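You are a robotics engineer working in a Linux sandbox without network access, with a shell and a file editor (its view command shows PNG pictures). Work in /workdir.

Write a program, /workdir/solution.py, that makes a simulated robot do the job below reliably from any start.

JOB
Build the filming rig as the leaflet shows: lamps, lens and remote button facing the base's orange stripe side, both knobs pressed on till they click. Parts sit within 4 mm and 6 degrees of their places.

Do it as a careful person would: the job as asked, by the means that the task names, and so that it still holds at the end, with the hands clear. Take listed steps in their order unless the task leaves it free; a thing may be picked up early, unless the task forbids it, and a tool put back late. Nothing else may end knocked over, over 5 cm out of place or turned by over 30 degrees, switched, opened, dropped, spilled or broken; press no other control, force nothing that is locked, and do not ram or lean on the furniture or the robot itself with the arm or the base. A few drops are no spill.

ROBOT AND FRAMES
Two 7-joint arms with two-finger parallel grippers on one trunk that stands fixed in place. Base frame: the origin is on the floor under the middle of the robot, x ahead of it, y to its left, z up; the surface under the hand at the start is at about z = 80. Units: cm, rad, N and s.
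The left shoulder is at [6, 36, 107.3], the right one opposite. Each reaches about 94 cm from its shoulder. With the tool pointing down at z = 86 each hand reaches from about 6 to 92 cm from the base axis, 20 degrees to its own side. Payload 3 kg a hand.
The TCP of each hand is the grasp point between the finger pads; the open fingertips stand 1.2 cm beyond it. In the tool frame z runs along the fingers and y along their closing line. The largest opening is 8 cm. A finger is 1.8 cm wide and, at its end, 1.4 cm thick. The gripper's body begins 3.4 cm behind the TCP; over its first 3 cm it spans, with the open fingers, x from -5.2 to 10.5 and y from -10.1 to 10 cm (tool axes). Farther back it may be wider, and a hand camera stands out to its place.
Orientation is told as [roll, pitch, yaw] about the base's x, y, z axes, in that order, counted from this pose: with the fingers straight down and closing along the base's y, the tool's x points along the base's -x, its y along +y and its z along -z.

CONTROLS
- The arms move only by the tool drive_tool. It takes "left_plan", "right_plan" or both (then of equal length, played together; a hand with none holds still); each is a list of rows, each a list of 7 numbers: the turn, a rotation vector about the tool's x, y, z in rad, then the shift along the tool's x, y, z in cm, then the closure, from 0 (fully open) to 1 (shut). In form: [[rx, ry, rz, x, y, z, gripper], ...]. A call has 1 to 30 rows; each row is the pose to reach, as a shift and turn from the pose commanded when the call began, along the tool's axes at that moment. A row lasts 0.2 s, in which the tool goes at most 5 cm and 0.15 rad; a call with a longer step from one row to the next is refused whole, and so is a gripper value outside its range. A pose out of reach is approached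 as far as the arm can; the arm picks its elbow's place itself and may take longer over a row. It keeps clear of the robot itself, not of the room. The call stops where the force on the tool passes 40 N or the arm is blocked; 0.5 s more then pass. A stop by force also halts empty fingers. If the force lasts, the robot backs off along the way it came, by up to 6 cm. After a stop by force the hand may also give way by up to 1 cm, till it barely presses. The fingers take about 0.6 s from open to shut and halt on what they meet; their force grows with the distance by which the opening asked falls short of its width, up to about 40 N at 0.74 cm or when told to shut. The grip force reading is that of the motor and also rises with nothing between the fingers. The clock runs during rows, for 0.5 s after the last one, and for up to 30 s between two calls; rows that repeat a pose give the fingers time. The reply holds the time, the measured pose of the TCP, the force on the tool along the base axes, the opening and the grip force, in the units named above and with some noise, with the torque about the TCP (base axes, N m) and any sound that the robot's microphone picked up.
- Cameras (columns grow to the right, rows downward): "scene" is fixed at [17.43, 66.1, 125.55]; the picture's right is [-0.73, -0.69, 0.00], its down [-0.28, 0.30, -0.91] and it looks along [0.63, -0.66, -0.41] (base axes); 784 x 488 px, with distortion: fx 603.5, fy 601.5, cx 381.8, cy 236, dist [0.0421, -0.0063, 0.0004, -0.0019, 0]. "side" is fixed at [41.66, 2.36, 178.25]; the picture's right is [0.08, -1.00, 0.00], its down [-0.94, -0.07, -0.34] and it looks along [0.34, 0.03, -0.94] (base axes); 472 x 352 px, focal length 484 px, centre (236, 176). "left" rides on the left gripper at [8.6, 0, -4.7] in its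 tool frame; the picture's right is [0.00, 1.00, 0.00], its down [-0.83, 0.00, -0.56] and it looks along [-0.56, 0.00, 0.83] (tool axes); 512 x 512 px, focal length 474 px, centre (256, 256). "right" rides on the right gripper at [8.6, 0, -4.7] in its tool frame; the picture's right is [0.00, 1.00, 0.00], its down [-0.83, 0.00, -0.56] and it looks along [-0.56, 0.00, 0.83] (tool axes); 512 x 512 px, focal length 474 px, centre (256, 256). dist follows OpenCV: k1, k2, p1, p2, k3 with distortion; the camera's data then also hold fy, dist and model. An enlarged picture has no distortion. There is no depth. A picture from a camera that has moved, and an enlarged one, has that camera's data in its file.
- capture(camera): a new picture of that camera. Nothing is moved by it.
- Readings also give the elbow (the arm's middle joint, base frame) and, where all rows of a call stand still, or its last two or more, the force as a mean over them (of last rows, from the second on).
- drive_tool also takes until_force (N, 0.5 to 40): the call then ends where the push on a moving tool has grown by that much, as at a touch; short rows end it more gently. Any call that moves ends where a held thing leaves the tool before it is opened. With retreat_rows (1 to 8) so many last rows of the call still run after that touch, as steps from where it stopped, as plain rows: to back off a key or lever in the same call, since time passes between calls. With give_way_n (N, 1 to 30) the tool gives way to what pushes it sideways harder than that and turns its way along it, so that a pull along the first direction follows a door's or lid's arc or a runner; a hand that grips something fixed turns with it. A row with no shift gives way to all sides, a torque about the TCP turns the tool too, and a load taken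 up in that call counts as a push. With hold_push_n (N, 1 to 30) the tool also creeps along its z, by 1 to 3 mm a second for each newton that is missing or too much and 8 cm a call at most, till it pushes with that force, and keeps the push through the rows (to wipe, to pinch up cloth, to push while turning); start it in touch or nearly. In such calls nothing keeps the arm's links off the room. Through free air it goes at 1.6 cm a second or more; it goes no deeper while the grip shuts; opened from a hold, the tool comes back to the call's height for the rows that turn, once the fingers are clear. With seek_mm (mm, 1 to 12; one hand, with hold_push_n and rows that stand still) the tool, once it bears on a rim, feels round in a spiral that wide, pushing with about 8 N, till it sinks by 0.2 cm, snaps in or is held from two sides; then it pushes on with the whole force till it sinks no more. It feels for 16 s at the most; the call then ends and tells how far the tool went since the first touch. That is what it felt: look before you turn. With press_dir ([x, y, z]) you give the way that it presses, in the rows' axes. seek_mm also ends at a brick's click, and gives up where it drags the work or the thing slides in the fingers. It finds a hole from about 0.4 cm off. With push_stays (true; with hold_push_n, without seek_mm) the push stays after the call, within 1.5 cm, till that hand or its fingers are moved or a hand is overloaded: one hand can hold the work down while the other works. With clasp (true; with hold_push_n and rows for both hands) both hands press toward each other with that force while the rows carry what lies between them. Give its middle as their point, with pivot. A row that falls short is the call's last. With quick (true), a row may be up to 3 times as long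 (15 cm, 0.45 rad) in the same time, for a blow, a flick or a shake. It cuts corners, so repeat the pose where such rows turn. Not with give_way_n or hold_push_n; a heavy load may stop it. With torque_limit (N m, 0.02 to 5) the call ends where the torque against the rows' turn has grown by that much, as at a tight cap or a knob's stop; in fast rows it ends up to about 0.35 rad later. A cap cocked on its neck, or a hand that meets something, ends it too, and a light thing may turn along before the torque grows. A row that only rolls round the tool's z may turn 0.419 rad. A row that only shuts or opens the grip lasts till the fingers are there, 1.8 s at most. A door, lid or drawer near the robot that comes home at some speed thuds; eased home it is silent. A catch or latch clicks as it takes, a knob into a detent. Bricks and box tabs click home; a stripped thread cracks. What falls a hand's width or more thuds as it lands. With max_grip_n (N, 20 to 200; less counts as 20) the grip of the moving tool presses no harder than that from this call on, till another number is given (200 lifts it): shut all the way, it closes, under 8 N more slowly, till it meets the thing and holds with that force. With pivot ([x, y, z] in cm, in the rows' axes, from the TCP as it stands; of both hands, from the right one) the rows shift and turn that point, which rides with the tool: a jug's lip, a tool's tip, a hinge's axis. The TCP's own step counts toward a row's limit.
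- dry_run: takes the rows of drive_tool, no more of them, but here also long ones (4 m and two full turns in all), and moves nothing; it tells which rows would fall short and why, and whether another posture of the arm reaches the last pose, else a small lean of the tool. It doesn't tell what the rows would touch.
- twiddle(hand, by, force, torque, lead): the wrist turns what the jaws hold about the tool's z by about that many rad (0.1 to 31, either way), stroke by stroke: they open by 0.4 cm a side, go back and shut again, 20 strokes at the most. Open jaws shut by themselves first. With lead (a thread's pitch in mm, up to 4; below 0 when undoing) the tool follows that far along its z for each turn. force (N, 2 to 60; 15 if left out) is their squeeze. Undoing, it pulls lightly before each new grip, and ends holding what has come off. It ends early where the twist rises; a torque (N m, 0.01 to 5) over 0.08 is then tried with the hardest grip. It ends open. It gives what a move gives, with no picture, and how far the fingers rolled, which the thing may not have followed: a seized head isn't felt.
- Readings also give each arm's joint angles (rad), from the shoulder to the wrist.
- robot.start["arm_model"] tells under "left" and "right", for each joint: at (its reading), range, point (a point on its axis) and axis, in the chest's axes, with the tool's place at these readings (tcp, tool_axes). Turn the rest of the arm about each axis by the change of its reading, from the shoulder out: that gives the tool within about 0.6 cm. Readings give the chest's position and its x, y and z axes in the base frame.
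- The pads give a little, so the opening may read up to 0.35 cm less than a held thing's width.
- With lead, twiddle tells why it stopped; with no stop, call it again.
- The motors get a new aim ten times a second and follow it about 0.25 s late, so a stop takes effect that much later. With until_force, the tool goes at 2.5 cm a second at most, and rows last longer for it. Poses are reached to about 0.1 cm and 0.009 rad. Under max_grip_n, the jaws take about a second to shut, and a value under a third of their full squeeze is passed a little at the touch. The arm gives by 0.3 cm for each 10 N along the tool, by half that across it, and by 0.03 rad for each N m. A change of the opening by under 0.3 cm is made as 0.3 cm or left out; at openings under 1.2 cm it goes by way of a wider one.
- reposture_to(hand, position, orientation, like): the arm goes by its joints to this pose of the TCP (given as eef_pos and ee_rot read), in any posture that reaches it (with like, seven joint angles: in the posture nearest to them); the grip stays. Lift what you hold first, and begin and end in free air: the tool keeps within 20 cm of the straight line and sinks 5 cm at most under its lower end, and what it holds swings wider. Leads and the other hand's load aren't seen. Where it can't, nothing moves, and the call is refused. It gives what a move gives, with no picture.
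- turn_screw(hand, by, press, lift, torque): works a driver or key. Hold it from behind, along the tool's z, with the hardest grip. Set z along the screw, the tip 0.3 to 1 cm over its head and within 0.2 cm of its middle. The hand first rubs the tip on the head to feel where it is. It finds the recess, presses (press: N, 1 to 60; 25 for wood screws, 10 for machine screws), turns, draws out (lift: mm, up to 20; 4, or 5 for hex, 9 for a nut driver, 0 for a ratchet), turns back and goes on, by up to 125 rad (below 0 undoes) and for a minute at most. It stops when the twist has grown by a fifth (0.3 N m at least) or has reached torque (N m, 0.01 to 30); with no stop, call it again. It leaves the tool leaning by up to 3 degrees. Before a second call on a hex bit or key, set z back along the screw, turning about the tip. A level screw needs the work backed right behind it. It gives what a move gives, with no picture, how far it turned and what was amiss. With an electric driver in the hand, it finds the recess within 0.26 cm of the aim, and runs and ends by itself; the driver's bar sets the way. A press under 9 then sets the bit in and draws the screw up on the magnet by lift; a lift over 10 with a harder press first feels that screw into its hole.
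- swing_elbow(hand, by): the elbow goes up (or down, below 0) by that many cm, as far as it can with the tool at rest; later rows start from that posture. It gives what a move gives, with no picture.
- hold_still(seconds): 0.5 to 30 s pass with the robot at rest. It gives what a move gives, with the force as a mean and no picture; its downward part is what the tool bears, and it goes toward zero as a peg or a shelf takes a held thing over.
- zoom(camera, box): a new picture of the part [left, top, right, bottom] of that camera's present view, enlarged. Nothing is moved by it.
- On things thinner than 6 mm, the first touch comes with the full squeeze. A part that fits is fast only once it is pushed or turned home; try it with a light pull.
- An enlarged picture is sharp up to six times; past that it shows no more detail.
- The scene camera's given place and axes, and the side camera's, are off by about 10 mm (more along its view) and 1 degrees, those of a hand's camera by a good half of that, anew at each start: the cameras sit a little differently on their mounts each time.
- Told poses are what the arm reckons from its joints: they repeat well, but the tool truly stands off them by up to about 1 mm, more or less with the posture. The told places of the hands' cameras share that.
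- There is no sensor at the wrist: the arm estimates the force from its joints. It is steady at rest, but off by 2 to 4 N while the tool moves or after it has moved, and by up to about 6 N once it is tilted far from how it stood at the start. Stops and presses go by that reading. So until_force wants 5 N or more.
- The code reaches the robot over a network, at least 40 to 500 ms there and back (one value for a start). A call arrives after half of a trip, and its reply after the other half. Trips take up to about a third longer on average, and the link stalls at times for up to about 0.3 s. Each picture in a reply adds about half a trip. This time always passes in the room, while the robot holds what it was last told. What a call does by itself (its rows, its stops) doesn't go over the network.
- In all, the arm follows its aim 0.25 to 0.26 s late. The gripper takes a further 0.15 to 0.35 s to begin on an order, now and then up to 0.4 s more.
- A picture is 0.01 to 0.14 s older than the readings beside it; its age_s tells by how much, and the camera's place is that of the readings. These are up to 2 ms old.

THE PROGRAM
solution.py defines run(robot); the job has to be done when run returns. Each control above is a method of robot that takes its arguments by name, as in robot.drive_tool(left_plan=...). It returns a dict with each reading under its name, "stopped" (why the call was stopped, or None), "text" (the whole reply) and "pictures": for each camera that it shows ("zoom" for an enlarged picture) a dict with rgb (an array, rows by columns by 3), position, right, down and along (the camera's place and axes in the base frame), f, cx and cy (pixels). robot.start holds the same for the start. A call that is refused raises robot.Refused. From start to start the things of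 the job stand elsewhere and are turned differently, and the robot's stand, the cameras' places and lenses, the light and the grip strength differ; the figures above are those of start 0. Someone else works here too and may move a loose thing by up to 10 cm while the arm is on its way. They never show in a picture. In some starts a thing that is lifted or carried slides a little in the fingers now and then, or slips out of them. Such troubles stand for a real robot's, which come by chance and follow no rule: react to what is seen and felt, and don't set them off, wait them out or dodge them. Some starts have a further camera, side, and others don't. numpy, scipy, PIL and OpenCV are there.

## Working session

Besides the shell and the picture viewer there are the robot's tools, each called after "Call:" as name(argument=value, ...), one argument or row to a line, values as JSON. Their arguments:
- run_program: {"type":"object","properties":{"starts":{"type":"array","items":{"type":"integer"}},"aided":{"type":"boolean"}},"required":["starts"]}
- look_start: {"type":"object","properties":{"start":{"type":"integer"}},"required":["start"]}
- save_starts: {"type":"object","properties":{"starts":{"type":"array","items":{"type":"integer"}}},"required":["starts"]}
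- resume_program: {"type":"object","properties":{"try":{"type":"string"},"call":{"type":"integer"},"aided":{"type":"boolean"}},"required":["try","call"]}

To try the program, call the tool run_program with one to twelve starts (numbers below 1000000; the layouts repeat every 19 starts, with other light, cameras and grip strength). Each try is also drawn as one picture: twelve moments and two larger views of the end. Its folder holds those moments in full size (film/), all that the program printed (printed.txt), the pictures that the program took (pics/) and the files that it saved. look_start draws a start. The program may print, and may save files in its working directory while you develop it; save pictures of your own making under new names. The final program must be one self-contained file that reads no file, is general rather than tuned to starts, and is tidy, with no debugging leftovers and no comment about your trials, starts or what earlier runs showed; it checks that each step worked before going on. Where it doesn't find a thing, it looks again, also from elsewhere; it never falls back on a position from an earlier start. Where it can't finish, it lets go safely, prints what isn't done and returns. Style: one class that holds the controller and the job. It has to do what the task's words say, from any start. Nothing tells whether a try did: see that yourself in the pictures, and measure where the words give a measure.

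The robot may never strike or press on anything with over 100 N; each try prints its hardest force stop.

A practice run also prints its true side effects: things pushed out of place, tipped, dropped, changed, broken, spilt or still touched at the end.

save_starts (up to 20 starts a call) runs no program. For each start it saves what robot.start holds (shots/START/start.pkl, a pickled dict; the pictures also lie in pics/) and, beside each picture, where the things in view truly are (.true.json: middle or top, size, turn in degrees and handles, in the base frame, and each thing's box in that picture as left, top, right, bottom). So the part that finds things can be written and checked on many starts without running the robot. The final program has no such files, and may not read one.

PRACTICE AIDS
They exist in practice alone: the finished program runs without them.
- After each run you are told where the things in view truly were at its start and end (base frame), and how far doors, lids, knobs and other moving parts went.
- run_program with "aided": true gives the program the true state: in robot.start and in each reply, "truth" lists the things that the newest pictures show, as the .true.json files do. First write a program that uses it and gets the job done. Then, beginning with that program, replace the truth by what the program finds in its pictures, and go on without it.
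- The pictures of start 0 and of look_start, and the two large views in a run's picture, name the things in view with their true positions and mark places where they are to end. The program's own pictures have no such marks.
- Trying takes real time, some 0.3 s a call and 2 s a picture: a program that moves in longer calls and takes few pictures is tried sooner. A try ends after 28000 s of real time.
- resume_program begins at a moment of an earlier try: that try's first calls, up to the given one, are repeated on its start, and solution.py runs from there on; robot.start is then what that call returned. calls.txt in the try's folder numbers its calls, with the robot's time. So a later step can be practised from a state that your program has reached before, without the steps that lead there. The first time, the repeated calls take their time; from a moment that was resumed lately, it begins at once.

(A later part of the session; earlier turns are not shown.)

```bash
cd /workdir; cat src/d_plan.py
```

```text
# ---------------------------------------------------------------- the parts' handling and the leaflet's steps

def handling(turns, *grips, racked=False, either_end=False, squeeze=None):
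    """turns: in how many yaws the part is the same. A grip is (closing axis, width, offsets across, heights)."""
    return Record(turns=turns, grips=grips, racked=racked, either_end=either_end, squeeze=squeeze)


ROUND = 12
FILTER = handling(2, (X, 0.3, (0, 0.8, -0.8), (7.9, 7.5)), (Y, 2.4, (0, 0.3, -0.3, 1.13, -1.13), (7.2, 7.5, 6.8)),
                  racked=True)
PARTS = {
    'battery': handling(2, (Y, 3.8, (0.35, -0.35, 0.7, -0.7), (4.3, 4.6)), (X, 1.6, (0,), (4.2,))),
    'knob': handling(ROUND, (Y, 1.8, (0, 0.62, -0.62), (1.45, 1.7, 0.9))),
    'windshield': handling(ROUND, (Y, 3.4, (0,), (3.3,)), squeeze=0.52),
    'blue filter': FILTER,
    'orange filter': FILTER,
    'lamp': handling(1, (Y, 5.6, (0,), (5,)), (X, 2.6, (0, 1.2, -1.2), (5, 5.8))),
    'cradle': handling(2, (Y, 6.2, (0,), (3, 3.4, 3.8)), (X, 3.6, (0, 1.5, -1.5), (3, 3.4, 3.8))),
    'camera': handling(1, (Y, 5.38, (0, 0.3, -0.3), (3.4,)), (X, 2.78, (-1.55,), (3.7,))),
    'long post': handling(4, (Y, 1.58, (0, 0.7, -0.7), (9.3,)), racked=True, either_end=True),
    'short post': handling(4, (Y, 1.58, (0, 0.7, -0.7), (5.9, 6.6)), racked=True, either_end=True),
    'remote': handling(1, (Y, 3, (0, 0.88, -0.88), (4.2,)), racked=True),
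    'microphone': handling(ROUND, (Y, 1.8, (0, 0.62, -0.62), (5.9,)), racked=True),
}


def joint(name, kind, parent, seat, depth, rise=0, aside=0, clicks=False):
    """A part's seat is its origin in its parent's frame, and depth is how far it slides in.

    Where it has to pass down beside the parent, it does so from rise over its seat, and so far aside along x.
    """
    return Record(name=name, kind=kind, parent=parent, seat=shift(seat), depth=depth, rise=rise or depth + 1,
                  aside=aside, clicks=clicks)


STEPS = [
    joint('microphone', 'microphone', 'base', (-2.6, 5.6, 1.6), 2),
    joint('remote', 'remote', 'base', (-2.6, -5.6, 1.6), 1.6),
    joint('windshield', 'windshield', 'microphone', (0, 0, 4.5), 2.8),
    joint('right post', 'long post', 'base', (1.8, -11, 1.6), 2.4),
    joint('short post', 'short post', 'base', (1.8, 0, 1.6), 2.4),
    joint('left post', 'long post', 'base', (1.8, 11, 1.6), 2.4),
    joint('cradle', 'cradle', 'short post', (0, 0, 5.2), 1.8),
    joint('camera', 'camera', 'cradle', (0, 0, 2.27), 1.23),
    joint('right lamp', 'lamp', 'right post', (0, 0, 8.8), 2.2),
    joint('left lamp', 'lamp', 'left post', (0, 0, 8.8), 2.2),
    joint('right battery', 'battery', 'right lamp', (2.165, 0, 0.4), 2.4, rise=6.5, aside=0.5),
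    joint('left battery', 'battery', 'left lamp', (2.165, 0, 0.4), 2.4, rise=6.5, aside=0.5),
    joint('orange filter', 'orange filter', 'left lamp', (-1.53, 0, 0.38), 5.8),
    joint('blue filter', 'blue filter', 'right lamp', (-1.53, 0, 0.38), 5.8),
    joint('right knob', 'knob', 'right lamp', (0.1, 0, 6.2), 0.8, clicks=True),
    joint('left knob', 'knob', 'left lamp', (0.1, 0, 6.2), 0.8, clicks=True),
]


# ---------------------------------------------------------------- reach and clearance

DOWN = frame(np.diag([-1, 1, -1]))
SLACK = np.repeat([0.06, 0.005], 3)
LEANS = np.radians([0, 7, 15, 24, 34, 45, 56, 66, 78, 90, 112, 124, 135, 146, 180])
LEANS = np.r_[LEANS, -LEANS[1:-1]]


def surroundings(mat):
    """The table under the mat, the leaflet that leans behind it, and the wall."""
    return [Record(form=boxes(spans), pose=mat @ pose) for pose, spans in (
        (np.eye(4), (80, 120, (-9, -0.5))), (shift(17 * X) @ turn(0.4 * Y), ((0, 9), 28, (0, 32))),
        (shift(27 * X), ((0, 9), 120, (0, 90))))]


def clearance(poses, form, things, enough=2.5):
    """For each pose of a form, its least gap to the things, up to enough; not above 0 where they collide."""
    def near(offsets, spans):
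        return np.nonzero((np.abs(offsets) - spans).max(-1) < enough)

    gaps, rotations, mine = np.full(len(poses), enough), poses[:, :3, :3], form.solids
    centres, spans = apply(poses, mine[:, :3]), mine[:, 3:] @ np.abs(rotations).transpose(0, 2, 1)
    for thing in things:
        theirs, their_axes = thing.form.solids, thing.pose[:3, :3]
        which, box = near(centres - apply(thing.pose, thing.form.middle), spans + np.abs(their_axes) @ thing.form.half)
        offsets = apply(inverse(thing.pose), centres[which, box])[:, None] - theirs[:, :3]
        own = rotations[which].transpose(0, 2, 1) @ their_axes
        pair, other = near(offsets, mine[box, None, 3:] @ np.abs(own) + theirs[:, 3:])
        own = own[pair]
        axes = np.concatenate([own, 0 * own + np.eye(3), *(unit(np.cross(own, axis)) for axis in (X, Y, Z))], 1)
        apart = (np.abs(axes @ offsets[pair, other, :, None]) - np.abs(axes) @ theirs[other, 3:, None]
                 - np.abs(axes @ own.transpose(0, 2, 1)) @ mine[box[pair], 3:, None])
        np.minimum.at(gaps, which[pair], apart.max((1, 2), initial=-9))
    return gaps


def spare_reach(hand, tools):
    """How much farther the arm could stretch at these poses of the tool."""
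    approach = tools[..., :3, 2]
    wrist = tools[..., :3, 3] - 20.7 * approach - hand.shoulder
    return 71.9 - np.hypot(dot(wrist, approach), norm(np.cross(wrist, approach)) - 8.8)


def within_reach(hand, tools, spare=0.8):
    """The poses, drawn toward the shoulder as far as is needed."""
    for _ in range(3):
        inward = unit((hand.shoulder - tools[..., :3, 3]) * [1, 1, 0])
        tools = shift(inward * np.maximum(spare - spare_reach(hand, tools), 0)[..., None]) @ tools
    return tools


def bearing(hand, tools):
    """The tool's lean from straight down (a rotation vector), its yaw, and how far that is from mid wrist range."""
    approach, outward = tools[..., :3, 2], tools[..., :3, 3] - 20.7 * tools[..., :3, 2] - hand.shoulder
    lean = tipping(-Z, approach)
    upright = turn(-lean) @ tools
    middle = np.arctan2(outward[..., 1], outward[..., 0]) - hand.side * np.pi / 4
    wound = (np.arctan2(-upright[..., 1, 0], -upright[..., 0, 0]) - middle + np.pi) % (2 * np.pi) - np.pi
    return lean, middle + wound, wound


def path(hand, stops, pace=4.6, spin=0.125):
    """Poses from the first stop through the others, pace and spin apart at most, keeping the wrist in its range."""
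    lean, yaw, _ = bearing(hand, np.array(stops))
    knots = np.c_[np.array(stops)[:, :3, 3], lean, yaw]
    legs = np.diff(knots, axis=0)
    turns = np.hypot(norm(legs[:, 3:6]), legs[:, 6]) + norm(legs[:, 3:6]) * np.minimum(np.abs(legs[:, 6]), 0.3)
    counts = np.ceil(np.maximum(norm(legs[:, :3]) / pace, turns / spin) + 1e-6).astype(int)
    rows = np.concatenate([np.linspace(a, b, n + 1)[1:] for a, b, n in zip(knots, knots[1:], counts)])
    return shift(rows[:, :3]) @ turn(rows[:, 3:6]) @ turn(np.outer(rows[:, 6], Z)) @ DOWN


def raised(pose, height):
    return shift(np.multiply.outer(height, Z)) @ pose


def symmetries(kind):
    yaws = turn(np.outer(np.arange(PARTS[kind].turns) * 2 * np.pi / PARTS[kind].turns, Z))
    middle = SHAPES[kind].middle
    over = shift(middle) @ turn(np.pi * X) @ shift(-middle)
    return np.r_[yaws, over @ yaws] if PARTS[kind].either_end else yaws


def nearest_alike(kind, pose, wanted):
    """The same part in the same place, its frame turned as near to wanted as its symmetry allows."""
    if PARTS[kind].turns == ROUND:
        across = inverse(pose) @ wanted
        return pose @ turn(Z * np.arctan2(across[1, 0] - across[0, 1], across[0, 0] + across[1, 1]))
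    alike = pose @ symmetries(kind)
    return alike[norm(difference(alike, wanted)[:, 3:]).argmin()]


def way_to_hold(kind, axis, width, poses, costs):
    """Keeps those poses of the tool, in the part's frame, at which the pads bear on the part and nothing else does."""
    part = Record(form=SHAPES[kind], pose=np.eye(4))
    pads = apply(poses, np.array([[x, 0, z] for x in (-0.5, 0, 0.5) for z in (-0.3, 0.2, 0.7, 1.1)]))
    bearing_on = (inside(part, pads + (width / 2 - 0.1) * axis) & inside(part, pads - (width / 2 - 0.1) * axis)).sum(1)
    fits = (clearance(poses, hand_form(width + 0.4, width + 1), [part]) > 0.1) & (bearing_on > 1)
    return Record(width=width, poses=poses[fits], costs=(costs + 2 / (bearing_on + 0.1))[fits])


def grasps(kind):
    """The usual ways to hold a part: for each grip its width, and the tool's poses on the part with their costs."""
    for rank, (axis, width, offsets, heights) in enumerate(PARTS[kind].grips):
        poses, costs = [], []
        for offset, height, lean, closing in itertools.product(offsets, heights, LEANS, (axis, -axis)):
            level = height if abs(lean) < 1.6 else 2 * SHAPES[kind].middle[2] - height
            poses.append(shift(offset * np.cross(axis, Z) + level * Z) @ turn(lean * axis)
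                         @ frame(np.c_[np.cross(Z, closing), closing, -Z]))
            costs.append(0.4 * rank + 0.6 * abs(offset) + 0.6 * abs(height - heights[0]))
        yield way_to_hold(kind, axis, width, np.array(poses), costs)


def odd_grasps(kind):
    """Ways to hold a part anywhere and from any side, for when it lies where the usual ones fail."""
    form, turns = SHAPES[kind], PARTS[kind].turns
    ends = [turn(roll * Z) @ shift(-back * Z) for roll in (0, np.pi) for back in (0, 0.6 if turns == ROUND else 0.9)]
    for (middle, half), k in itertools.product(form.solids[:2].reshape(-1, 2, 3), range(turns > 2, 3)):
        across, axis, approach = np.roll(np.eye(3), 1 - k, 0)
        reach = np.maximum(half - 0.4, 0) * (1 - axis) * (Z if turns == ROUND else 1)
        points = middle + list(itertools.product(*(np.linspace(-r, r, 1 + 2 * int(r / 2 + 0.9)) for r in reach)))
        spins = turn(np.outer(np.arange(24) * np.pi / 12, axis)) @ frame(np.c_[across, axis, approach])
        poses = (shift(points)[:, None, None] @ spins[:, None] @ ends).reshape(-1, 4, 4)
        if half.min() > 0.1 and half[k] < 3.3:
            yield way_to_hold(kind, axis, 2 * half[k], poses, 2 + 0.3 * norm(poses[:, :3, 3] - form.middle))


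def efforts(hands, places, way, wanted, obstacles, rise, lean_cost):
    """The cost, by hand, place and grasp, of holding a part there and of lifting it by rise; infinite if it can't.

    wanted tells, by hand and grasp, which are worth the reckoning.
    """
    chosen = wanted.any(0)
    tools = (places[:, None] @ way.poses[chosen]).reshape(-1, 4, 4)
    costs = np.zeros((len(hands), len(tools)))
    for cost, hand, worth in zip(costs, hands, np.tile(wanted[:, chosen], len(places))):
        spare = np.minimum(spare_reach(hand, tools), spare_reach(hand, raised(tools, rise)))
        lean, _, wound = bearing(hand, tools)
        cost += (lean_cost * dot(lean, lean) + 0.7 * np.exp(np.minimum(1 - spare, 5)) + (wound / 2.3) ** 8
                 + 0.1 * np.abs(wound - hand.side * np.pi / 4))
        cost[(spare < 0.4) | (norm(lean) > 1.65) | (np.abs(wound) > 2.7) | ~worth] = np.inf
    gaps, form = np.where(np.isfinite(costs).any(0), 1.5, -1), hand_form(way.width, way.width + 1.2)
    for swept in (tools, tools @ shift(-2 * Z), tools @ shift(-4.5 * Z), raised(tools, rise)):
        able = gaps > -0.15
        gaps[able] = np.minimum(gaps[able], clearance(swept[able], form, obstacles, 1.5))
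    totals = np.full((len(hands), len(places), len(chosen)), np.inf)
    costs += np.where(gaps > -0.15, 0.2 / np.maximum(gaps, 0.1) + 50 * np.maximum(0.11 - gaps, 0), np.inf)
    totals[..., chosen] = costs.reshape(len(hands), len(places), -1)
    return totals
```

```bash
cd /workdir; sed -n 1,420p src/e_job.py
```

```text
# ---------------------------------------------------------------- the robot and the job

class RigBuilder:
    """Drives the arms, keeps the map of where things are, and works through the steps.

    Whatever goes amiss raises RuntimeError; build then looks at how things stand and plans on from there.
    """

    def __init__(self, robot):
        self.robot, self.reading = robot, robot.start
        self.hands = [self.new_hand('left', 1), self.new_hand('right', -1)]
        self.working = self.hands[1]
        self.things, self.rig, self.racks, self.room = [], {}, [], []
        self.backdrops, self.failed_moves, self.mirages = [], [], []
        self.floor, self.mat, self.clicks = 80.5, None, 0

    # ------------------------------------------------------------ arms

    def new_hand(self, name, side):
        hand = Record(name=name, side=side, opening=8, load=None, grip=None, span=0)
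        hand.aim = self.tool(hand)
        hand.mount = hand.eye = inverse(hand.aim) @ self.camera_pose(self.robot.start['pictures'][name])
        chest = frame(np.transpose(self.reading['chest axes']), self.reading['chest position'])
        hand.shoulder = apply(chest, np.array(self.reading['arm_model'][name]['point'][0]))
        hand.home = shift([40, side * 45, 114]) @ DOWN
        return hand

    @staticmethod
    def camera_pose(data):
        axes = Rotation.from_matrix(np.c_[data['right'], data['down'], data['along']])
        return frame(axes.as_matrix(), data['position'])

    def tool(self, hand):
        rotation = Rotation.from_euler('xyz', self.reading[f'{hand.name}_ee_rot']).as_matrix()
        return frame(rotation, self.reading[f'{hand.name}_eef_pos']) @ DOWN

    def width(self, hand):
        return self.reading[f'{hand.name}_grip_width']

    def rows(self, hand, poses):
        steps = difference(inverse(hand.aim) @ poses, np.eye(4))
        for before, turned in zip(steps[:, 3:], steps[1:, 3:]):
            if norm(turned - before) > np.pi:
                turned -= 2 * np.pi * unit(turned)
        closure = np.full(len(steps), 1 - np.clip(hand.opening / 8, 0, 1))
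        return {f'{hand.name}_plan': np.c_[steps[:, 3:], steps[:, :3], closure].tolist()}

    def drive(self, hand, poses, **options):
        """Sends the tool through the poses, one a row. False if it was stopped on the way."""
        arrived = True
        while len(poses) and arrived:
            count = np.argmax(np.r_[norm(difference(poses[:30], hand.aim)[:, 3:]), 9] > 2.2)
            self.reading = self.robot.drive_tool(**self.rows(hand, poses[:count]), **options)
            self.clicks += bool(re.search('heard:.*(snap|click)', self.reading['text']))
            arrived = not self.reading['stopped'] and 'out of reach' not in self.reading['text']
            hand.aim, poses = poses[count - 1] if arrived else self.tool(hand), poses[count:]
            if hand.load:
                self.mind_load(hand)
        return arrived

    def mind_load(self, hand):
        part = hand.load
        part.pose = self.tool(hand) @ hand.grip
        if self.width(hand) < 0.6 * hand.span - 0.05 or 'left the tool' in (self.reading['stopped'] or ''):
            hand.load, part.lost = None, True
            raise RuntimeError(f'the {part.kind} slipped out of the fingers')

    def glide(self, hand, *stops, pace=4.6, settle=0):
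        if not self.drive(hand, path(hand, [hand.aim, *stops, *stops[-1:] * settle], pace)):
            raise RuntimeError(f'the {hand.name} hand was stopped on its way')

    def feel(self, hand, goal, force, pace=0.3, settle=0):
        """Moves straight to goal until the tool meets that force. False if it did."""
        return self.drive(hand, path(hand, [hand.aim, goal, *[goal] * settle], pace), until_force=force)

    def jaws(self, hand, opening):
        hand.opening = min(opening, 8)
        self.drive(hand, hand.aim[None])

    def known(self, *but):
        return [thing for thing in self.things if not thing.lost and all(thing is not other for other in but)]

    def gaps(self, hand, tools):
        obstacles, width = self.known(hand.load) + self.room, self.width(hand)
        if not hand.load:
            return clearance(tools, hand_form(*sorted([width, hand.opening])), obstacles)
        return np.minimum(clearance(tools, hand_form(width, width), obstacles),
                          clearance(tools @ hand.grip, hand.load.form, obstacles))

    def switch_to(self, hand):
        if self.working is not hand:
            self.travel(self.working, self.working.home, 0)
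            self.working = hand

    def travel(self, hand, goal, settle=2):
        """Takes the hand to goal by the lowest way that is clear, once the other hand is out of the way."""
        self.switch_to(hand)
        ends, routes = np.array([hand.aim, within_reach(hand, goal)]), []
        at_ends = np.minimum(self.gaps(hand, ends) - 0.15, 2)
        for lift in (None, 0, 2, 4, 7, 10, 14, 18):
            over = [] if lift is None else within_reach(hand, raised(ends, ends[:, 2, 3].max() + lift - ends[:, 2, 3]))
            poses = path(hand, [ends[0], *over, ends[1]], 1, 0.06)
            wanted = (at_ends + 0.15 * norm(poses[:, None, :3, 3] - ends[:, :3, 3])).min(1)
            routes.append(((self.gaps(hand, poses) - np.minimum(wanted, 2)).min(), [*over, ends[1]]))
            if routes[-1][0] > 0:
                break
        self.glide(hand, *max(routes, key=lambda route: route[0])[1], settle=settle)

    def unwind(self, hand):
        """Takes the hand home and the arm back to its first posture, if its upper arm has wound itself round."""
        joints = f'{hand.name}_joint angles'
        if abs(self.reading[joints][2]) > 1.5:
            self.drive(hand, path(hand, [hand.aim, within_reach(hand, raised(hand.aim, 114 - hand.aim[2, 3]))]))
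            self.drive(hand, path(hand, [hand.aim, hand.home]))
            self.reading = self.robot.reposture_to(hand=hand.name, position=hand.home[:3, 3].tolist(),
                                                   orientation=[0, 0, 0], like=self.robot.start[joints])
            hand.aim = hand.home

    def can_follow(self, hand, stops):
        self.switch_to(hand)
        self.unwind(hand)
        poses = path(hand, [hand.aim, *stops], 60, 0.8)
        return 'every row is in reach' in self.robot.dry_run(**self.rows(hand, poses))['text']

    # ------------------------------------------------------------ looking

    def look(self, hand):
        data = self.robot.zoom(camera=hand.name, box=[0, 0, 512, 512])['pictures']['zoom']
        picture = picture_from(data)
        picture.hand, picture.opening = hand, self.width(hand)
        picture.tool = self.camera_pose(data) @ inverse(hand.mount)
        hand.aim = nudge(picture.tool, np.clip(difference(hand.aim, picture.tool) / 2, -SLACK, SLACK))
        return self.located(picture)

    @staticmethod
    def located(picture):
        """Gives the picture its camera's place, and marks what the fingers hide."""
        fingers = boxes(*finger_boxes(picture.opening, picture.opening + 0.1))
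        picture.camera, picture.fingers = picture.tool @ picture.hand.eye, [Record(form=fingers, pose=picture.tool)]
        picture.free = picture.framed & ~silhouette(picture, picture.tool, fingers.solids)
        return picture

    def view(self, hand, point, yaw, pitch, distance, opening=8):
        """A picture of point from this far, with the tool turned by yaw and pitch (degrees)."""
        tool = turn(np.radians(yaw) * Z) @ turn(np.radians(pitch) * Y) @ DOWN
        camera = tool @ hand.eye
        hand.opening = opening
        self.travel(hand, shift(point - distance * camera[:3, 2] - camera[:3, 3]) @ tool)
        return self.look(hand)

    def add(self, kind, pose, cov, lost=False):
        self.things.append(Record(kind=kind, form=SHAPES[kind], pose=pose, cov=cov, lost=lost, step=None))
        return self.things[-1]

    def survey(self):
        """Finds the base, calibrates both hand cameras on it, and finds all else."""
        pictures, base = [], None
        for hand in self.hands:
            side = hand.side
            pictures += [self.view(hand, np.array([54, side * y - 3, self.floor]), 0, 8, 48) for y in (33, 6)]
            if not base:
                place = self.find_base(hand, pictures)
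                base = self.rig['base'] = self.add('base', place.pose, place.cov)
            for point, yaw, pitch, distance, opening in (((0, 0, 0), 40, -5, 36, 4.5), ((0, 0, 0), -55, 5, 36, 4.5),
                                                         ((-1, 25, 3), -65, 0, 40, 8), ((-1, 27, 3), 35, 0, 40, 8)):
                point = apply(base.pose, np.multiply(point, [1, side, 1]))
                pictures.append(self.view(hand, point, side * yaw, pitch, distance, opening))
        self.calibrate(base, pictures)
        pictures = [self.located(picture) for picture in pictures]
        self.find_mat(base, pictures)
        wide = [picture for picture in pictures if picture.opening > 6]
        for kind in ('narrow rack', 'wide rack'):
            places = search(wide, SHAPES[kind], self.floor, self.things, UPRIGHT, self.in_front)
            self.racks += [self.add(kind, place.pose, place.cov) for place in places[:1] if place.quality > 0.4]
        for step in STEPS:
            self.add(step.kind, base.pose, base.cov, lost=True)
        for kind, part in PARTS.items():
            if part.racked:
                self.pick_out(kind, wide, 0.38, self.in_rack, [(0.4, UPRIGHT)])
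            self.pick_out(kind, wide, 0.38, self.in_front, [(0, FLAT if kind in ('battery', 'knob') else UPRIGHT)])
        self.backdrops = [backdrop(picture, self.known(base, *self.racks)) for picture in pictures]

    def find_base(self, hand, pictures):
        for y in (-10, 15, -30, 35, None):
            places = search(pictures, SHAPES['base'], self.floor, [], UPRIGHT)
            if places and places[0].quality > 0.42:
                return places[0]
            if y is not None:
                pictures = [self.view(hand, np.array([72, y, self.floor]), 0, 0, 50)]
        raise RuntimeError('the base is not to be seen')

    def calibrate(self, base, pictures):
        """Fits the cameras' mounts and the base's pose to how the base and the fingers appear in the pictures."""
        flat = shift([*base.pose[:2, 3], self.floor]) @ turn(Z * np.arctan2(base.pose[1, 0], base.pose[0, 0]))
        spread = np.array([1, 1, 1, 0.01, 0.01, 0.01] * 2 + [9, 9, 0.5, 0.002, 0.002, 1])
        change = np.zeros(18)

        def strain(change):
            eyes = {hand.name: nudge(hand.mount, part) for hand, part in zip(self.hands, np.split(change, 3))}
            misses = [whiten @ difference(picture.tool @ eyes[picture.hand.name] @ relative,
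                                          nudge(flat, change[12:]) if is_base else picture.tool)
                      for picture, is_base, relative, whiten in sightings]
            return np.concatenate([change / spread, *misses])

        for base_doubt, finger_doubt in ((0.9, None), (0.25, 0.35), (0.15, 0.1)):
            sightings = []
            for picture in pictures:
                picture.camera, picture.free, picture.fingers = picture.tool @ picture.hand.eye, picture.framed, []
                beliefs = [(base.form, base.pose, doubt(base_doubt, 0.015), doubt(0.05, 0.0015))]
                if finger_doubt and picture.opening < 6:
                    beliefs.append((fingertips(picture.opening), picture.tool, doubt(finger_doubt, 0.01),
                                    doubt(0.01, 0.01)))
                for form, pose, cov, noise in beliefs:
                    found = observe(picture, form, Record(pose=pose, cov=cov))
                    if found and found.quality > 0.5 and found.share > 0.4:
                        sightings.append((picture, form is base.form, inverse(picture.camera) @ found.pose,
                                          inverse(np.linalg.cholesky(found.cov + noise))))
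            change = least_squares(strain, change, x_scale=spread, loss='soft_l1', f_scale=2).x
            for hand, part in zip(self.hands, np.split(change, 3)):
                hand.eye = nudge(hand.mount, part)
            base.pose, base.cov = nudge(flat, change[12:]), doubt(0.04, 0.002)
        if any(sum(entry[0].hand is hand for entry in sightings) < 3 for hand in self.hands):
            raise RuntimeError('the hand cameras could not be calibrated')
        self.floor = base.pose[2, 3]

    def find_mat(self, base, pictures):
        mat = self.mat = Record(form=SHAPES['mat'], pose=base.pose, cov=doubt((1.5, 1.5, 0.01), (0.001, 0.001, 0.02)))
        for picture in pictures:
            found = fit(picture, mat.form, mat.pose, mat, [base], (1.5, 0.8, 0.4, 0.2))
            if found:
                mat.pose, mat.cov = found.pose, found.cov + doubt((0.3, 0.3, 0.001), 0.0005)
        self.room = [mat, *surroundings(mat.pose)]

    def in_front(self, points):
        return (apply(inverse(self.mat.pose), points)[..., 0] < 21) & (points[..., 0] > 25)

    def in_rack(self, points):
        lowered = points * [1, 1, 0] + (self.floor + 1) * Z
        return np.any([inside(rack, lowered) for rack in self.racks] + [points[..., 0] < 0], 0)

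    def support(self, point):
        """The height of the mat or the table under a point."""
        return self.floor if inside(self.mat, point * [1, 1, 0] + (self.floor - 0.25) * Z) else self.floor - 0.5

    def pick_out(self, kind, pictures, least, allowed, lies=ANY_LIE):
        """Gives the lost parts of a kind the best places that the pictures bear out, if of the least quality.

        allowed tells where to search; a lie tells how high over the mat, and in which rests.
        """
        missing = [thing for thing in self.things if thing.kind == kind and thing.lost]
        places = [place for height, rests in lies if missing
                  for place in search(pictures, SHAPES[kind], self.floor + height, self.known(), rests, allowed)]
        for place in sorted(places, key=lambda place: -place.evidence * (1 if abs(place.pose[2, 2]) > 0.9 else 0.6)):
            place.kind = kind
            self.settle(place)
            if missing and self.could_rest(place) and self.accept(missing[0], place, least):
                missing.pop(0)

    def accept(self, part, place, least):
        """Takes a lost part to be at this place if that is of the least quality, or of more where it failed before."""
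        middle = apply(place.pose, part.form.middle)
        disproved = sum(kind == part.kind and norm(middle - spot) < 1.5 for kind, spot in self.mirages)
        if place.quality > least + 0.15 * disproved:
            part.pose, part.cov, part.lost = place.pose, place.cov, False
        return not part.lost

    def could_rest(self, part):
        """Does a part, so placed, lie on the mat or the table or lean on something, and pass through nothing?"""
        middle, solid = apply(part.pose, part.form.middle), self.known(*self.racks * PARTS[part.kind].racked)
        low = middle[2] - self.support(middle) < part.form.half[np.abs(part.pose[2, :3]).argmax()] + 0.8
        return clearance(part.pose[None], part.form, solid + self.room[2:]) > -0.7 and (
            low or clearance(part.pose[None], part.form, self.known() + self.room) < 0.4)

    def settle(self, part):
        """Where a loose part lies about flat on the mat or the table, or stands in a rack, takes it to be exactly so."""
        if PARTS[part.kind].turns == ROUND and norm(part.pose[:2, 2]) > 0.1:
            part.pose = part.pose @ turn(Z * np.arctan2(part.pose[2, 1], part.pose[2, 0]))
        upward, middle = np.abs(part.pose[2, :3]).argmax(), apply(part.pose, part.form.middle)
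        racked = PARTS[part.kind].racked and upward == 2 and self.in_rack(middle)
        miss = np.r_[self.support(middle) + 0.4 * racked + part.form.half[upward] - middle[2],
                     np.cross(part.pose[:3, upward], Z)[:2] * np.sign(part.pose[2, upward])]
        slopes = np.array([np.r_[Z, np.cross(middle - part.pose[:3, 3], Z)], np.r_[0 * X, X], np.r_[0 * X, Y]])
        spread = slopes @ part.cov @ slopes.T + np.diag([0.04, *[0.05 if racked else 0.004] * 2]) ** 2
        if abs(miss[0]) < 0.3 + 2 * spread[0, 0] ** 0.5 and norm(miss[1:]) < 0.04 + 3 * norm(np.diag(spread)[1:] ** 0.5):
            gain = part.cov @ slopes.T @ inverse(spread)
            part.pose, part.cov = nudge(part.pose, gain @ miss), part.cov - gain @ slopes @ part.cov

    def track(self, picture, thing, *doubts):
        """Brings a thing's pose up to date, with those of the parts that it bears, looking wider by each doubt in turn.

        False if it isn't there, None if too little of its place shows.
        """
        best = None
        for cov in doubts:
            found = observe(picture, thing.form, Record(pose=thing.pose, cov=cov), self.known(thing))
            if found and found.share > 0.15:
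                if not best or (found.quality > max(best.quality + 0.15, 0.5) and found.evidence > best.evidence):
                    best = found
            if not best or best.quality > 0.7:
                break
        if best and best.quality > 0.38:
            self.carry_along(thing, best.pose @ inverse(thing.pose))
            thing.cov = best.cov
        return best and bool(best.quality > 0.38)

    def carry_along(self, thing, motion):
        thing.pose = motion @ thing.pose
        for part in self.things:
            if part.step and self.rig.get(part.step.parent) is thing:
                self.carry_along(part, motion)

    def track_rig(self, picture, parent):
        """Tracks the base, and then the part of the rig that is to bear another."""
        base = self.rig['base']
        seen = self.track(picture, base, doubt(0.08, 0.002), doubt((0.8, 0.8, 0.08), (0.002, 0.002, 0.06)))
        if parent is base:
            return seen
        return self.track(picture, parent, parent.cov + doubt(0.05, 0.012), doubt(0.2, 0.025))

    def track_load(self, picture, hand):
        """Measures how the part sits in the fingers, where it may have slid or swung about their closing line."""
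        part, axes = hand.load, np.kron(np.eye(2), picture.tool[:3, :3])
        part.pose = picture.tool @ hand.grip
        if PARTS[part.kind].squeeze:
            unsquash = np.diag([1, hand.span / (picture.opening + 0.08), 1, 1])
            picture = Record(**{**vars(picture), 'camera': picture.tool @ unsquash @ hand.eye})
        seen = self.track(picture, part, *(
            axes @ doubt((slide, 0.04, slide), (0.015, swing, 0.015), hand.grip[:3, 3]) @ axes.T
            for slide, swing in ((0.12, 0.03), (0.6, 0.2), (0.6, 0.7))))
        hand.grip = inverse(picture.tool) @ part.pose
        return seen

    def disprove(self, part):
        part.lost = True
        self.mirages.append((part.kind, apply(part.pose, part.form.middle)))

    def views_of(self, point, distance):
        hand = self.hands[int(point[1] < 0)]
        return [self.view(hand, point, hand.side * yaw, 0, distance) for yaw in (-40, 30)]

    def views_of_rig(self):
        points = apply(self.rig['base'].pose, np.array([[0, 5, 8], [0, -5, 8]]))
        return [self.view(self.working, point, yaw, 0, 36) for point, yaw in zip(points, (-50, 50))]

    def view_changes(self, old):
        old.hand.opening = old.opening
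        self.travel(old.hand, old.tool)
        return changes(self.look(old.hand), old, self.floor)

    def scan(self, last):
        """Yields a few pictures at a time, the likeliest first, with the least quality that a find in them needs.

        The first show only what has changed since the survey; the later ones show all that is on the table.
        """
        olds = sorted(self.backdrops, key=lambda old: norm(project(old, last[None])[0][0] - old.lens[:2, 2]))
        spots = [self.mat.pose[:3, 3] + [x, y, 0] for x in (0, -22) for y in (0, 28, -28)]
        for least in (0.45, 0.33):
            for k in range(0, len(olds), 3):
                yield [self.view_changes(old) for old in sorted(olds[k:k + 3], key=lambda old: old.hand.side)], least
            for spot in sorted([last, *spots], key=lambda spot: norm(spot - last)):
                yield self.views_of(spot, 40), least + 0.07

    def find_again(self, part):
        """Looks for a lost part in the rig's seats and then all over the table, and looks closer at what turns up."""
        last = np.r_[apply(part.pose, part.form.middle)[:2], self.floor]
        if self.find_in_seat(part, self.views_of_rig()):
            return
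        for pictures, least in self.scan(last):
            self.pick_out(part.kind, pictures, least, self.in_front)
            if not part.lost:
                lead, part.lost = apply(part.pose, part.form.middle), True
                closer = self.views_of(lead, 34)
                self.pick_out(part.kind, closer + pictures, least - 0.03, lambda points: norm(points - lead) < 4)
                if not part.lost:
                    return self.check_around(part, closer)
        raise LookupError(f'the {part.kind} is not to be found')

    def find_in_seat(self, part, pictures):
        """Looks whether a lost part sits in or on a free seat that it would fit."""
        pictures, places = [unexplained(picture, self.known()) for picture in pictures], []
        for step in self.open_steps():
            if step.kind.split()[-1] == part.kind.split()[-1] and step.parent in self.rig:
                seat, out = self.rig[step.parent].pose @ step.seat, RANDOM.uniform(0, 1, 3000)
                play = out[:, None] * RANDOM.standard_normal((len(out), 6)) * [0.5, 0.5, 0, 0.1, 0.1, 0.15]
                poses = home_in(pictures, part.form, nudge(raised(seat, out * step.depth), play), stride(part.form), 16)
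                places.append(best_way_round(pictures, part.form, [seat, *poses[:2]], self.known()))
        return any(self.accept(part, place, 0.55) for place in sorted(places, key=lambda place: -place.evidence))

    def check_around(self, part, pictures):
        """Looks whether the loose parts near one that fell or was moved are still where they were."""
        for other in self.known(part):
            if other.kind in PARTS and not other.step and norm(other.pose[:3, 3] - part.pose[:3, 3]) < 12:
                seen = [self.track(picture, other, other.cov + doubt(0.1, 0.02), doubt(0.5, 0.1)) for picture in pictures]
                other.lost = seen == [False, False]

    def is_seated(self, part, step):
        seat = self.rig[step.parent].pose @ step.seat
        miss = difference(nearest_alike(part.kind, part.pose, seat), seat)
        return norm(miss[:3]) < 0.55 and norm(miss[3:]) < 0.14

    def inspect(self):
        """Looks at the rig from two sides, and strikes off the steps whose parts are not in their seats."""
        base, pictures = self.rig['base'], self.views_of_rig()
        if not any([self.track_rig(picture, base) for picture in pictures]):
            self.carry_along(base, self.find_base(self.working, pictures).pose @ inverse(base.pose))
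        sightings = {step.name: [self.track(picture, self.rig[step.name], doubt(0.1, 0.025), doubt((0.3, 0.3, 1), 0.08))
                                 for picture in pictures] for step in STEPS
                     if step.name in self.rig and not step.clicks and not (step.parent == 'base' and self.bears(step))}
        for name, seen in reversed(sightings.items()):
            part = self.rig[name]
            if not self.bears(part.step):
                part.lost = False in seen and not any(seen)
                if part.lost or not self.is_seated(part, part.step):
                    part.step = None
                    del self.rig[name]

    def bears(self, step):
        return any(other.parent == step.name and other.name in self.rig for other in STEPS)

    # ------------------------------------------------------------ planning
```

```bash
cd /workdir; sed -n 421,900p src/e_job.py
```

```text
    def free_spots(self, part):
        """Spots on the mat and the table, in front of the base, with room for the part."""
        spots = apply(self.mat.pose, np.array([[x, y, 0] for y in (0, 11, -11, 22, -22) for x in (-9.5, -20)]))
        room = boxes((*[norm(part.form.half[:2])] * 2, (0, 9)))
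        spots = spots[np.argsort(clearance(shift(spots), room, self.known(part)) < 1, kind='stable')[:4]]
        return [np.r_[spot[:2], self.support(spot)] for spot in spots]

    def stations(self, part, step):
        """Where a part can be put down to be taken anew: each a joint or None, the part's poses there, and a cost."""
        form, turns = part.form, PARTS[part.kind].turns
        upright = (part.pose @ symmetries(part.kind))[:, 2, 2].max()
        rests = RESTS[[0, 3, 5] + [1] * (turns < 3) + [2, 4] * (turns < 2)]
        for rest in rests[rests[:, 2, 2] > upright - 0.8]:
            halves = np.abs(rest[:3, :3]) @ form.half
            yaws = turn(np.outer(np.arange(0, 6.28 / turns if abs(rest[2, 2]) > 0.5 else 6.28, np.pi / 4), Z))
            spots = shift(np.array(self.free_spots(part)) + halves[2] * Z)
            poses = (spots[:, None] @ yaws @ rest @ shift(-form.middle)).reshape(-1, 4, 4)
            if halves[2] < 8 * halves[:2].min():
                free = clearance(poses, form, self.known(part)) > 0.5
                yield None, poses[free], 1 + 0.05 * (halves[2] / halves.min()) ** 2
        for other in STEPS:
            if PARTS[other.kind] is PARTS[step.kind] and other.kind != step.kind and other.name not in self.rig:
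                yield other, (self.rig[other.parent].pose @ other.seat)[None], 2

    def rise(self, part):
        """How far a part has to be lifted to be clear of its rack or seat."""
        heights = np.arange(2.5, 7.1, 0.5)
        return heights[np.argmax(clearance(raised(part.pose, heights), part.form, self.known(part)) > 0.3)]

    def options(self, part, step, ways):
        """The moves that bring a part toward its seat, directly or by way of a station, with their total costs."""
        alike, usual, obstacles = symmetries(part.kind), list(grasps(part.kind)), self.known(part) + self.room
        yaws, seat, holder = alike[:PARTS[part.kind].turns], self.rig[step.parent].pose @ step.seat, self.working

        def effort(poses, copies, way, wanted, rise, lean_cost):
            places, wanted = (poses[:, None] @ copies).reshape(-1, 4, 4), np.broadcast_to(wanted, (2, len(way.poses)))
            costs = efforts(self.hands, places, way, wanted, obstacles, rise, lean_cost)
            return costs.reshape(2, len(poses), len(copies), len(way.poses))

        def putting(joint, poses, way, wanted):
            if not joint:
                return effort(poses, yaws, way, wanted, 2.5, 2)
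            unsighted = np.maximum(way.poses[:, 2, :3] @ holder.eye[:3, 2] + 0.4, 0)
            return effort(poses, yaws, way, wanted, joint.rise, 5) + 15 * unsighted

        def moves(joint, poses, onward):
            for way, take in takes:
                put = putting(joint, poses, way, np.isfinite(take).any(1)) + np.reshape(onward, (-1, 1, 1))
                totals = take.min(1) + put.min((1, 2))
                for h, g in np.argwhere(np.isfinite(totals)):
                    spot, yaw = divmod(put[h, ..., g].argmin(), len(yaws))
                    move = Record(hand=self.hands[h], part=part, joint=joint, width=way.width, grasp=way.poses[g],
                                  alike=alike[take[h, :, g].argmin()], place=poses[spot] @ yaws[yaw])
                    move.cost = totals[h, g] + 1.5 * sum(
                        old.hand is move.hand and old.part is part and old.joint is joint
                        and norm(difference(old.grasp, move.grasp)[3:]) < 0.2 for old in self.failed_moves)
                    yield move

        if holder.load is part:
            takes = [(Record(width=holder.span, poses=inverse(holder.grip)[None]),
                      np.array([[[0 if hand is holder else np.inf]] for hand in self.hands]))]
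        else:
            takes = [(way, effort(part.pose[None], alike, way, True, self.rise(part), 2)[:, 0] + way.costs)
                     for way in ways if len(way.poses)]
        takes = [(way, take) for way, take in takes if np.isfinite(take).any()]
        found = list(moves(step, seat[None], 0))
        if takes and min((move.cost for move in found), default=9) > 3:
            fits = [putting(step, seat[None], way, True).min((1, 2)) + way.costs for way in usual]
            for joint, poses, cost in self.stations(part, step):
                if len(poses):
                    onward = [(effort(poses, alike, way, np.isfinite(fit), 2.5, 2) + fit[:, None, None]).min((0, 2, 3))
                              for way, fit in zip(usual, fits)]
                    found += moves(joint, poses, cost + np.minimum(np.min(onward, 0), 25 - 5 * poses[:, 2, 2]))
        return found

    def moves_for(self, parts, step):
        """The moves for these parts, cheapest first; odd grasps are tried where the usual ones serve badly."""
        moves = []
        for ways in (grasps, odd_grasps):
            if all(move.cost > 10 for move in moves):
                moves += [move for part in parts for move in self.options(part, step, ways(part.kind))]
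        return sorted(moves, key=lambda move: move.cost)

    def plan(self, step):
        """The cheapest move toward this step that the arm can follow."""
        load = self.working.load
        parts = [load] if load else [thing for thing in self.known() if thing.kind == step.kind and not thing.step]
        for move in self.moves_for(parts, step)[:30]:
            hand, take, put = move.hand, move.part.pose @ move.alike @ move.grasp, move.place @ move.grasp
            over = [within_reach(hand, raised(tool, max(108 - tool[2, 3], 0))) for tool in (take, put)]
            if self.can_follow(hand, [over[0], take, over[0], over[1], put]):
                return move
        if load:
            self.set_down(self.working)
        elif not self.drag(parts[0]):
            self.disprove(parts[0])
        raise RuntimeError(f'no grasp brings the {step.kind} to its place')

    def drags(self, part):
        """Ways to draw a part along under the shut fingertips, as hand, tool and shift; the most freeing come first."""
        skin, middle, obstacles = part.form.skin, apply(part.pose, part.form.middle), self.known(part) + self.room
        tops = apply(part.pose, RANDOM.choice(skin[skin[:, 3:6] @ part.pose[2, :3] > 0.5, :3], 6000))
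        leans, yaws = RANDOM.normal(0, 0.45, tops.shape) * (X + Y), np.outer(RANDOM.uniform(0, 6.28, len(tops)), Z)
        way = Record(width=0, poses=shift(tops + 0.7 * Z) @ turn(leans) @ turn(yaws) @ DOWN @ shift(-1.15 * Z))
        apart = np.tile(clearance(way.poses, hand_form(0, 0), [part]) > 0, (2, 1))
        first = efforts(self.hands, UPRIGHT, way, apart, obstacles, 2.5, 2) + 0.5 * norm(tops - middle)
        chosen = first.min(0)[0].argsort()[:200]
        way.poses, first, lengths, found = way.poses[chosen], first[..., chosen], np.arange(2, 13, 2), []
        for heading in turn(np.outer(np.arange(12) * np.pi / 6, Z)):
            pulls = shift(np.outer(lengths, heading[:3, 0]))
            costs = np.maximum(first, efforts(self.hands, pulls, way, np.isfinite(first[:, 0]), obstacles, 2.5, 2))
            costs[:, clearance(pulls @ raised(part.pose, 0.1), part.form, obstacles) < -0.3] = np.inf
            room = (clearance(shift(middle) @ pulls, boxes((0.1, 0.1, (4, 25))), obstacles, 11.0)
                    + 3 * clearance(pulls @ part.pose, part.form, self.known(part)) + 2 * np.minimum(lengths, 8))
            for hand, cost in zip(self.hands, np.maximum.accumulate(costs, 1)):
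                gain = room + np.minimum(spare_reach(hand, shift(middle) @ pulls @ DOWN), 6)
                found += zip(cost.min(1) - 0.5 * gain, [hand] * len(pulls), way.poses[cost.argmin(1)], pulls)
        return [rest for cost, *rest in sorted(found, key=lambda drag: drag[0])[:20] if cost < np.inf]

    # ------------------------------------------------------------ handling

    def clasp(self, hand, part, width):
        """Shuts the fingers. False if they don't meet the part's width."""
        squeeze = PARTS[part.kind].squeeze
        self.jaws(hand, width - squeeze if squeeze else 0)
        return max(width - 0.3 - (squeeze or 0), 0.1) < self.width(hand) < width + 0.25

    def take(self, move):
        """Looks closely at the part, grasps it and lifts it clear. False if it isn't where the move has it."""
        hand, part = move.hand, move.part
        part.pose = planned = part.pose @ move.alike
        hand.opening = min(move.width + 1.3, 8)
        self.travel(hand, part.pose @ move.grasp @ shift(-7 * Z))
        lever = -planned[:3, :3] @ part.form.middle
        seen = self.track(self.look(hand), part, part.cov + doubt(0.15, 0.04, lever),
                          part.cov + doubt((1, 1, 0.2), (0.05, 0.05, 0.3), lever))
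        if seen is False:
            self.disprove(part)
            return False
        self.settle(part)
        part.pose = nearest_alike(part.kind, part.pose, planned)
        goal, rise = part.pose @ move.grasp, self.rise(part)
        if not close(goal, planned @ move.grasp, 1):
            return False
        self.glide(hand, within_reach(hand, goal @ shift(-2.5 * Z), 0.3), pace=2.5)
        if not self.feel(hand, goal, 10, 0.5) and norm(difference(hand.aim, goal)[:3]) > 0.4:
            raise RuntimeError(f'the fingers do not get round the {part.kind}')
        if not self.clasp(hand, part, move.width):
            self.let_go(hand, move.width)
            raise RuntimeError(f'the fingers missed the {part.kind}')
        hand.load, hand.grip, hand.span = part, inverse(move.grasp), move.width
        upward = part.pose[:3, 2] if part.pose[2, 2] > 0.99 else Z
        self.glide(hand, shift(rise * upward) @ hand.aim, pace=1.3)
        return True

    def drag(self, part):
        """Draws a part that no grasp reaches into the open, where it has to be found anew. False if there is no way."""
        for hand, tool, pull in self.drags(part):
            if self.can_follow(hand, [within_reach(hand, raised(tool, 20)), tool, pull @ tool]):
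                hand.opening = 0
                self.travel(hand, raised(tool, 3))
                part.pose, part.lost = pull @ part.pose, True
                self.feel(hand, raised(tool, -1.5), 6)
                self.drive(hand, path(hand, [*[hand.aim] * 5, pull @ hand.aim], 0.5), hold_push_n=8,
                           press_dir=(-hand.aim[2, :3]).tolist())
                hand.aim = self.tool(hand)
                self.glide(hand, raised(hand.aim, 2.5), pace=1.3)
                return True
        return False

    def let_go(self, hand, width):
        hand.load, hand.opening = None, min(width + 1.2, 8)
        self.drive(hand, path(hand, [hand.aim, self.tool(hand)]))
        self.glide(hand, *within_reach(hand, hand.aim @ shift([-3 * Z, -7 * Z]), 0.3), pace=2.3, settle=2)

    def stand(self, hand, place):
        """Puts the part that the hand holds down on the mat or the table."""
        part = hand.load
        self.travel(hand, raised(place, 3) @ inverse(hand.grip))
        if self.track_load(self.look(hand), hand) is not False:
            self.glide(hand, raised(place, 1.5) @ inverse(hand.grip), pace=2)
        self.feel(hand, raised(place, -0.6) @ inverse(hand.grip), 6)
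        self.let_go(hand, hand.span)
        part.cov = doubt(0.15, 0.03)
        part.lost = self.track(self.look(hand), part, part.cov, doubt(0.6, 0.2)) is False
        self.settle(part)

    def set_down(self, hand):
        """Puts the part down on a free spot, on the face that is lowest."""
        part = hand.load
        upward = np.abs(part.pose[2, :3]).argmax()
        pose = turn(tipping(part.pose[:3, upward] * np.sign(part.pose[2, upward]), Z)) @ part.pose
        middle = self.free_spots(part)[0] + part.form.half[upward] * Z
        self.stand(hand, shift(middle - apply(pose, part.form.middle)) @ pose)

    def insert(self, hand, joint, place):
        """Slides the part that the hand holds into its seat, feeling for the mouth where it meets the rim.

        False if the part or its seat turns out to be placed so differently that the move needs planning anew.
        """
        part, parent = hand.load, self.rig[joint.parent]
        seat = inverse(parent.pose) @ place

        def tool_over(gap):
            return parent.pose @ shift(joint.aside * X + (joint.depth + gap) * Z) @ seat @ inverse(hand.grip)

        def offset():
            return (inverse(parent.pose @ seat) @ part.pose)[:3, 3]

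        planned = tool_over(1)
        self.travel(hand, tool_over(4.5))
        for reach in (None, 3, 4, 6):
            picture = self.look(hand)
            seen = self.track_load(picture, hand), self.track_rig(picture, parent)
            if seen[0] is False or (seen[1] is False and not reach):
                self.set_down(hand)
                raise RuntimeError(f'the {part.kind} or the {joint.parent} is not where it was')
            if not close(tool_over(1), planned, 0.8):
                return False
            if reach:
                axis, mouth = parent.pose[:3, 2], apply(parent.pose @ seat, (joint.depth + 0.5) * Z)
                start = frame(hand.aim[:3, :3], mouth - picture.tool[:3, :3] @ hand.grip[:3, 3])
                self.drive(hand, shift(-np.outer(np.arange(0, joint.depth + 1.3, 0.25), axis)) @ start, until_force=8)
                if offset()[2] > 0.5:
                    self.drive(hand, np.array([hand.aim] * 2), hold_push_n=10, seek_mm=reach,
                               press_dir=(-axis @ hand.aim[:3, :3]).tolist())
                    pressed = shift(-0.5 * axis) @ self.tool(hand)
                    self.track_load(self.look(hand), hand)
                    hand.aim = pressed
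                if offset()[2] < max(0.5, joint.depth - 0.8) and norm(offset()[:2]) < 0.8:
                    return True
                self.glide(hand, shift((joint.depth + 1.5 - offset()[2]) * axis) @ hand.aim, pace=1)
            if not self.feel(hand, tool_over(1), 10, 0.5, settle=2):
                break
        raise RuntimeError(f'the {part.kind} does not go into its seat')

    def press_knob(self, hand, axis, clicks):
        """Presses the knob that the hand holds till it clicks; failing that, presses on its top with the fingertips."""
        knob = hand.load
        if self.clicks == clicks:
            self.feel(hand, shift(-1.8 * axis) @ hand.aim, 28, 0.2)
        if self.clicks == clicks:
            self.let_go(hand, hand.span)
            self.jaws(hand, 0)
            top = frame(hand.aim[:3, :3], apply(knob.pose, 1.5 * Z) - 1.15 * hand.aim[:3, 2])
            self.glide(hand, shift(1.2 * axis) @ top, pace=2)
            self.feel(hand, shift(-2.5 * axis) @ top, 35, 0.2)
            self.glide(hand, shift(1.2 * axis) @ top, pace=1)
        if self.clicks == clicks:
            raise RuntimeError('the knob does not click')

    def fit_part(self, move, step):
        """Seats the part that the hand holds, lets go of it, and looks whether it stays."""
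        hand, part, joint, clicks = move.hand, move.part, move.joint, self.clicks
        parent = self.rig[joint.parent]
        if not self.insert(hand, joint, move.place):
            return
        if joint.clicks:
            self.press_knob(hand, parent.pose[:3, 2], clicks)
        part.pose, part.cov = parent.pose @ joint.seat, doubt(0.1, 0.03)
        if joint is step:
            part.step, self.rig[step.name] = step, part
        self.let_go(hand, move.width)
        picture = self.look(hand)
        self.track_rig(picture, self.rig['base'])
        seen = self.track(picture, part, part.cov, doubt((0.3, 0.3, 1), 0.08))
        if not joint.clicks and (seen is False or not self.is_seated(part, joint)):
            raise RuntimeError(f'the {part.kind} does not seem to be in its seat')
        if all(other.parent != joint.name for other in STEPS):
            part.pose = parent.pose @ joint.seat
        self.failed_moves.clear()

    def advance(self, step):
        """Makes one move toward this step, unless a part has to be found first."""
        for part in self.things:
            if part.lost:
                return self.find_again(part)
        move = self.plan(step)
        try:
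            if move.hand.load or self.take(move):
                if move.joint:
                    self.fit_part(move, step)
                else:
                    self.stand(move.hand, move.place)
        except RuntimeError:
            self.failed_moves += [move] * (not move.part.lost)
            raise

    def recover(self):
        """Backs the hand away from whatever went amiss; with free fingers, looks whether the rig has suffered."""
        hand = self.working
        away = raised(hand.aim, 2) if hand.load else hand.aim @ shift(-4 * Z)
        self.feel(hand, within_reach(hand, away), 20, 0.5)
        if not hand.load:
            self.inspect()

    def open_steps(self):
        return [step for step in STEPS if step.name not in self.rig]

    def build(self):
        self.survey()
        setbacks, shaken = 0, False
        for _ in range(90):
            try:
                if shaken:
                    self.recover()
                shaken = False
                if self.open_steps():
                    self.advance(self.open_steps()[0])
                if not self.open_steps():
                    self.inspect()
                    if not self.open_steps():
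                        return
            except (RuntimeError, self.robot.Refused) as trouble:
                setbacks, shaken = setbacks + 1, True
                print(f'Setback: {trouble}.')
                if setbacks > 15:
                    break
        raise RuntimeError('too many setbacks')

    def withdraw(self):
        """Puts down what is still held, and takes the hand clear."""
        hand = self.working
        if hand.load:
            self.set_down(hand)
        self.travel(hand, hand.home)


def run(robot):
    builder = RigBuilder(robot)
    for task in (builder.build, builder.withdraw):
        try:
            task()
        except (RuntimeError, LookupError, robot.Refused) as trouble:
            print(f'Stopped: {trouble}.')
    undone = ', '.join(step.name for step in builder.open_steps())
    print(f'Not done: {undone}.' if undone else 'The rig is built.')
```

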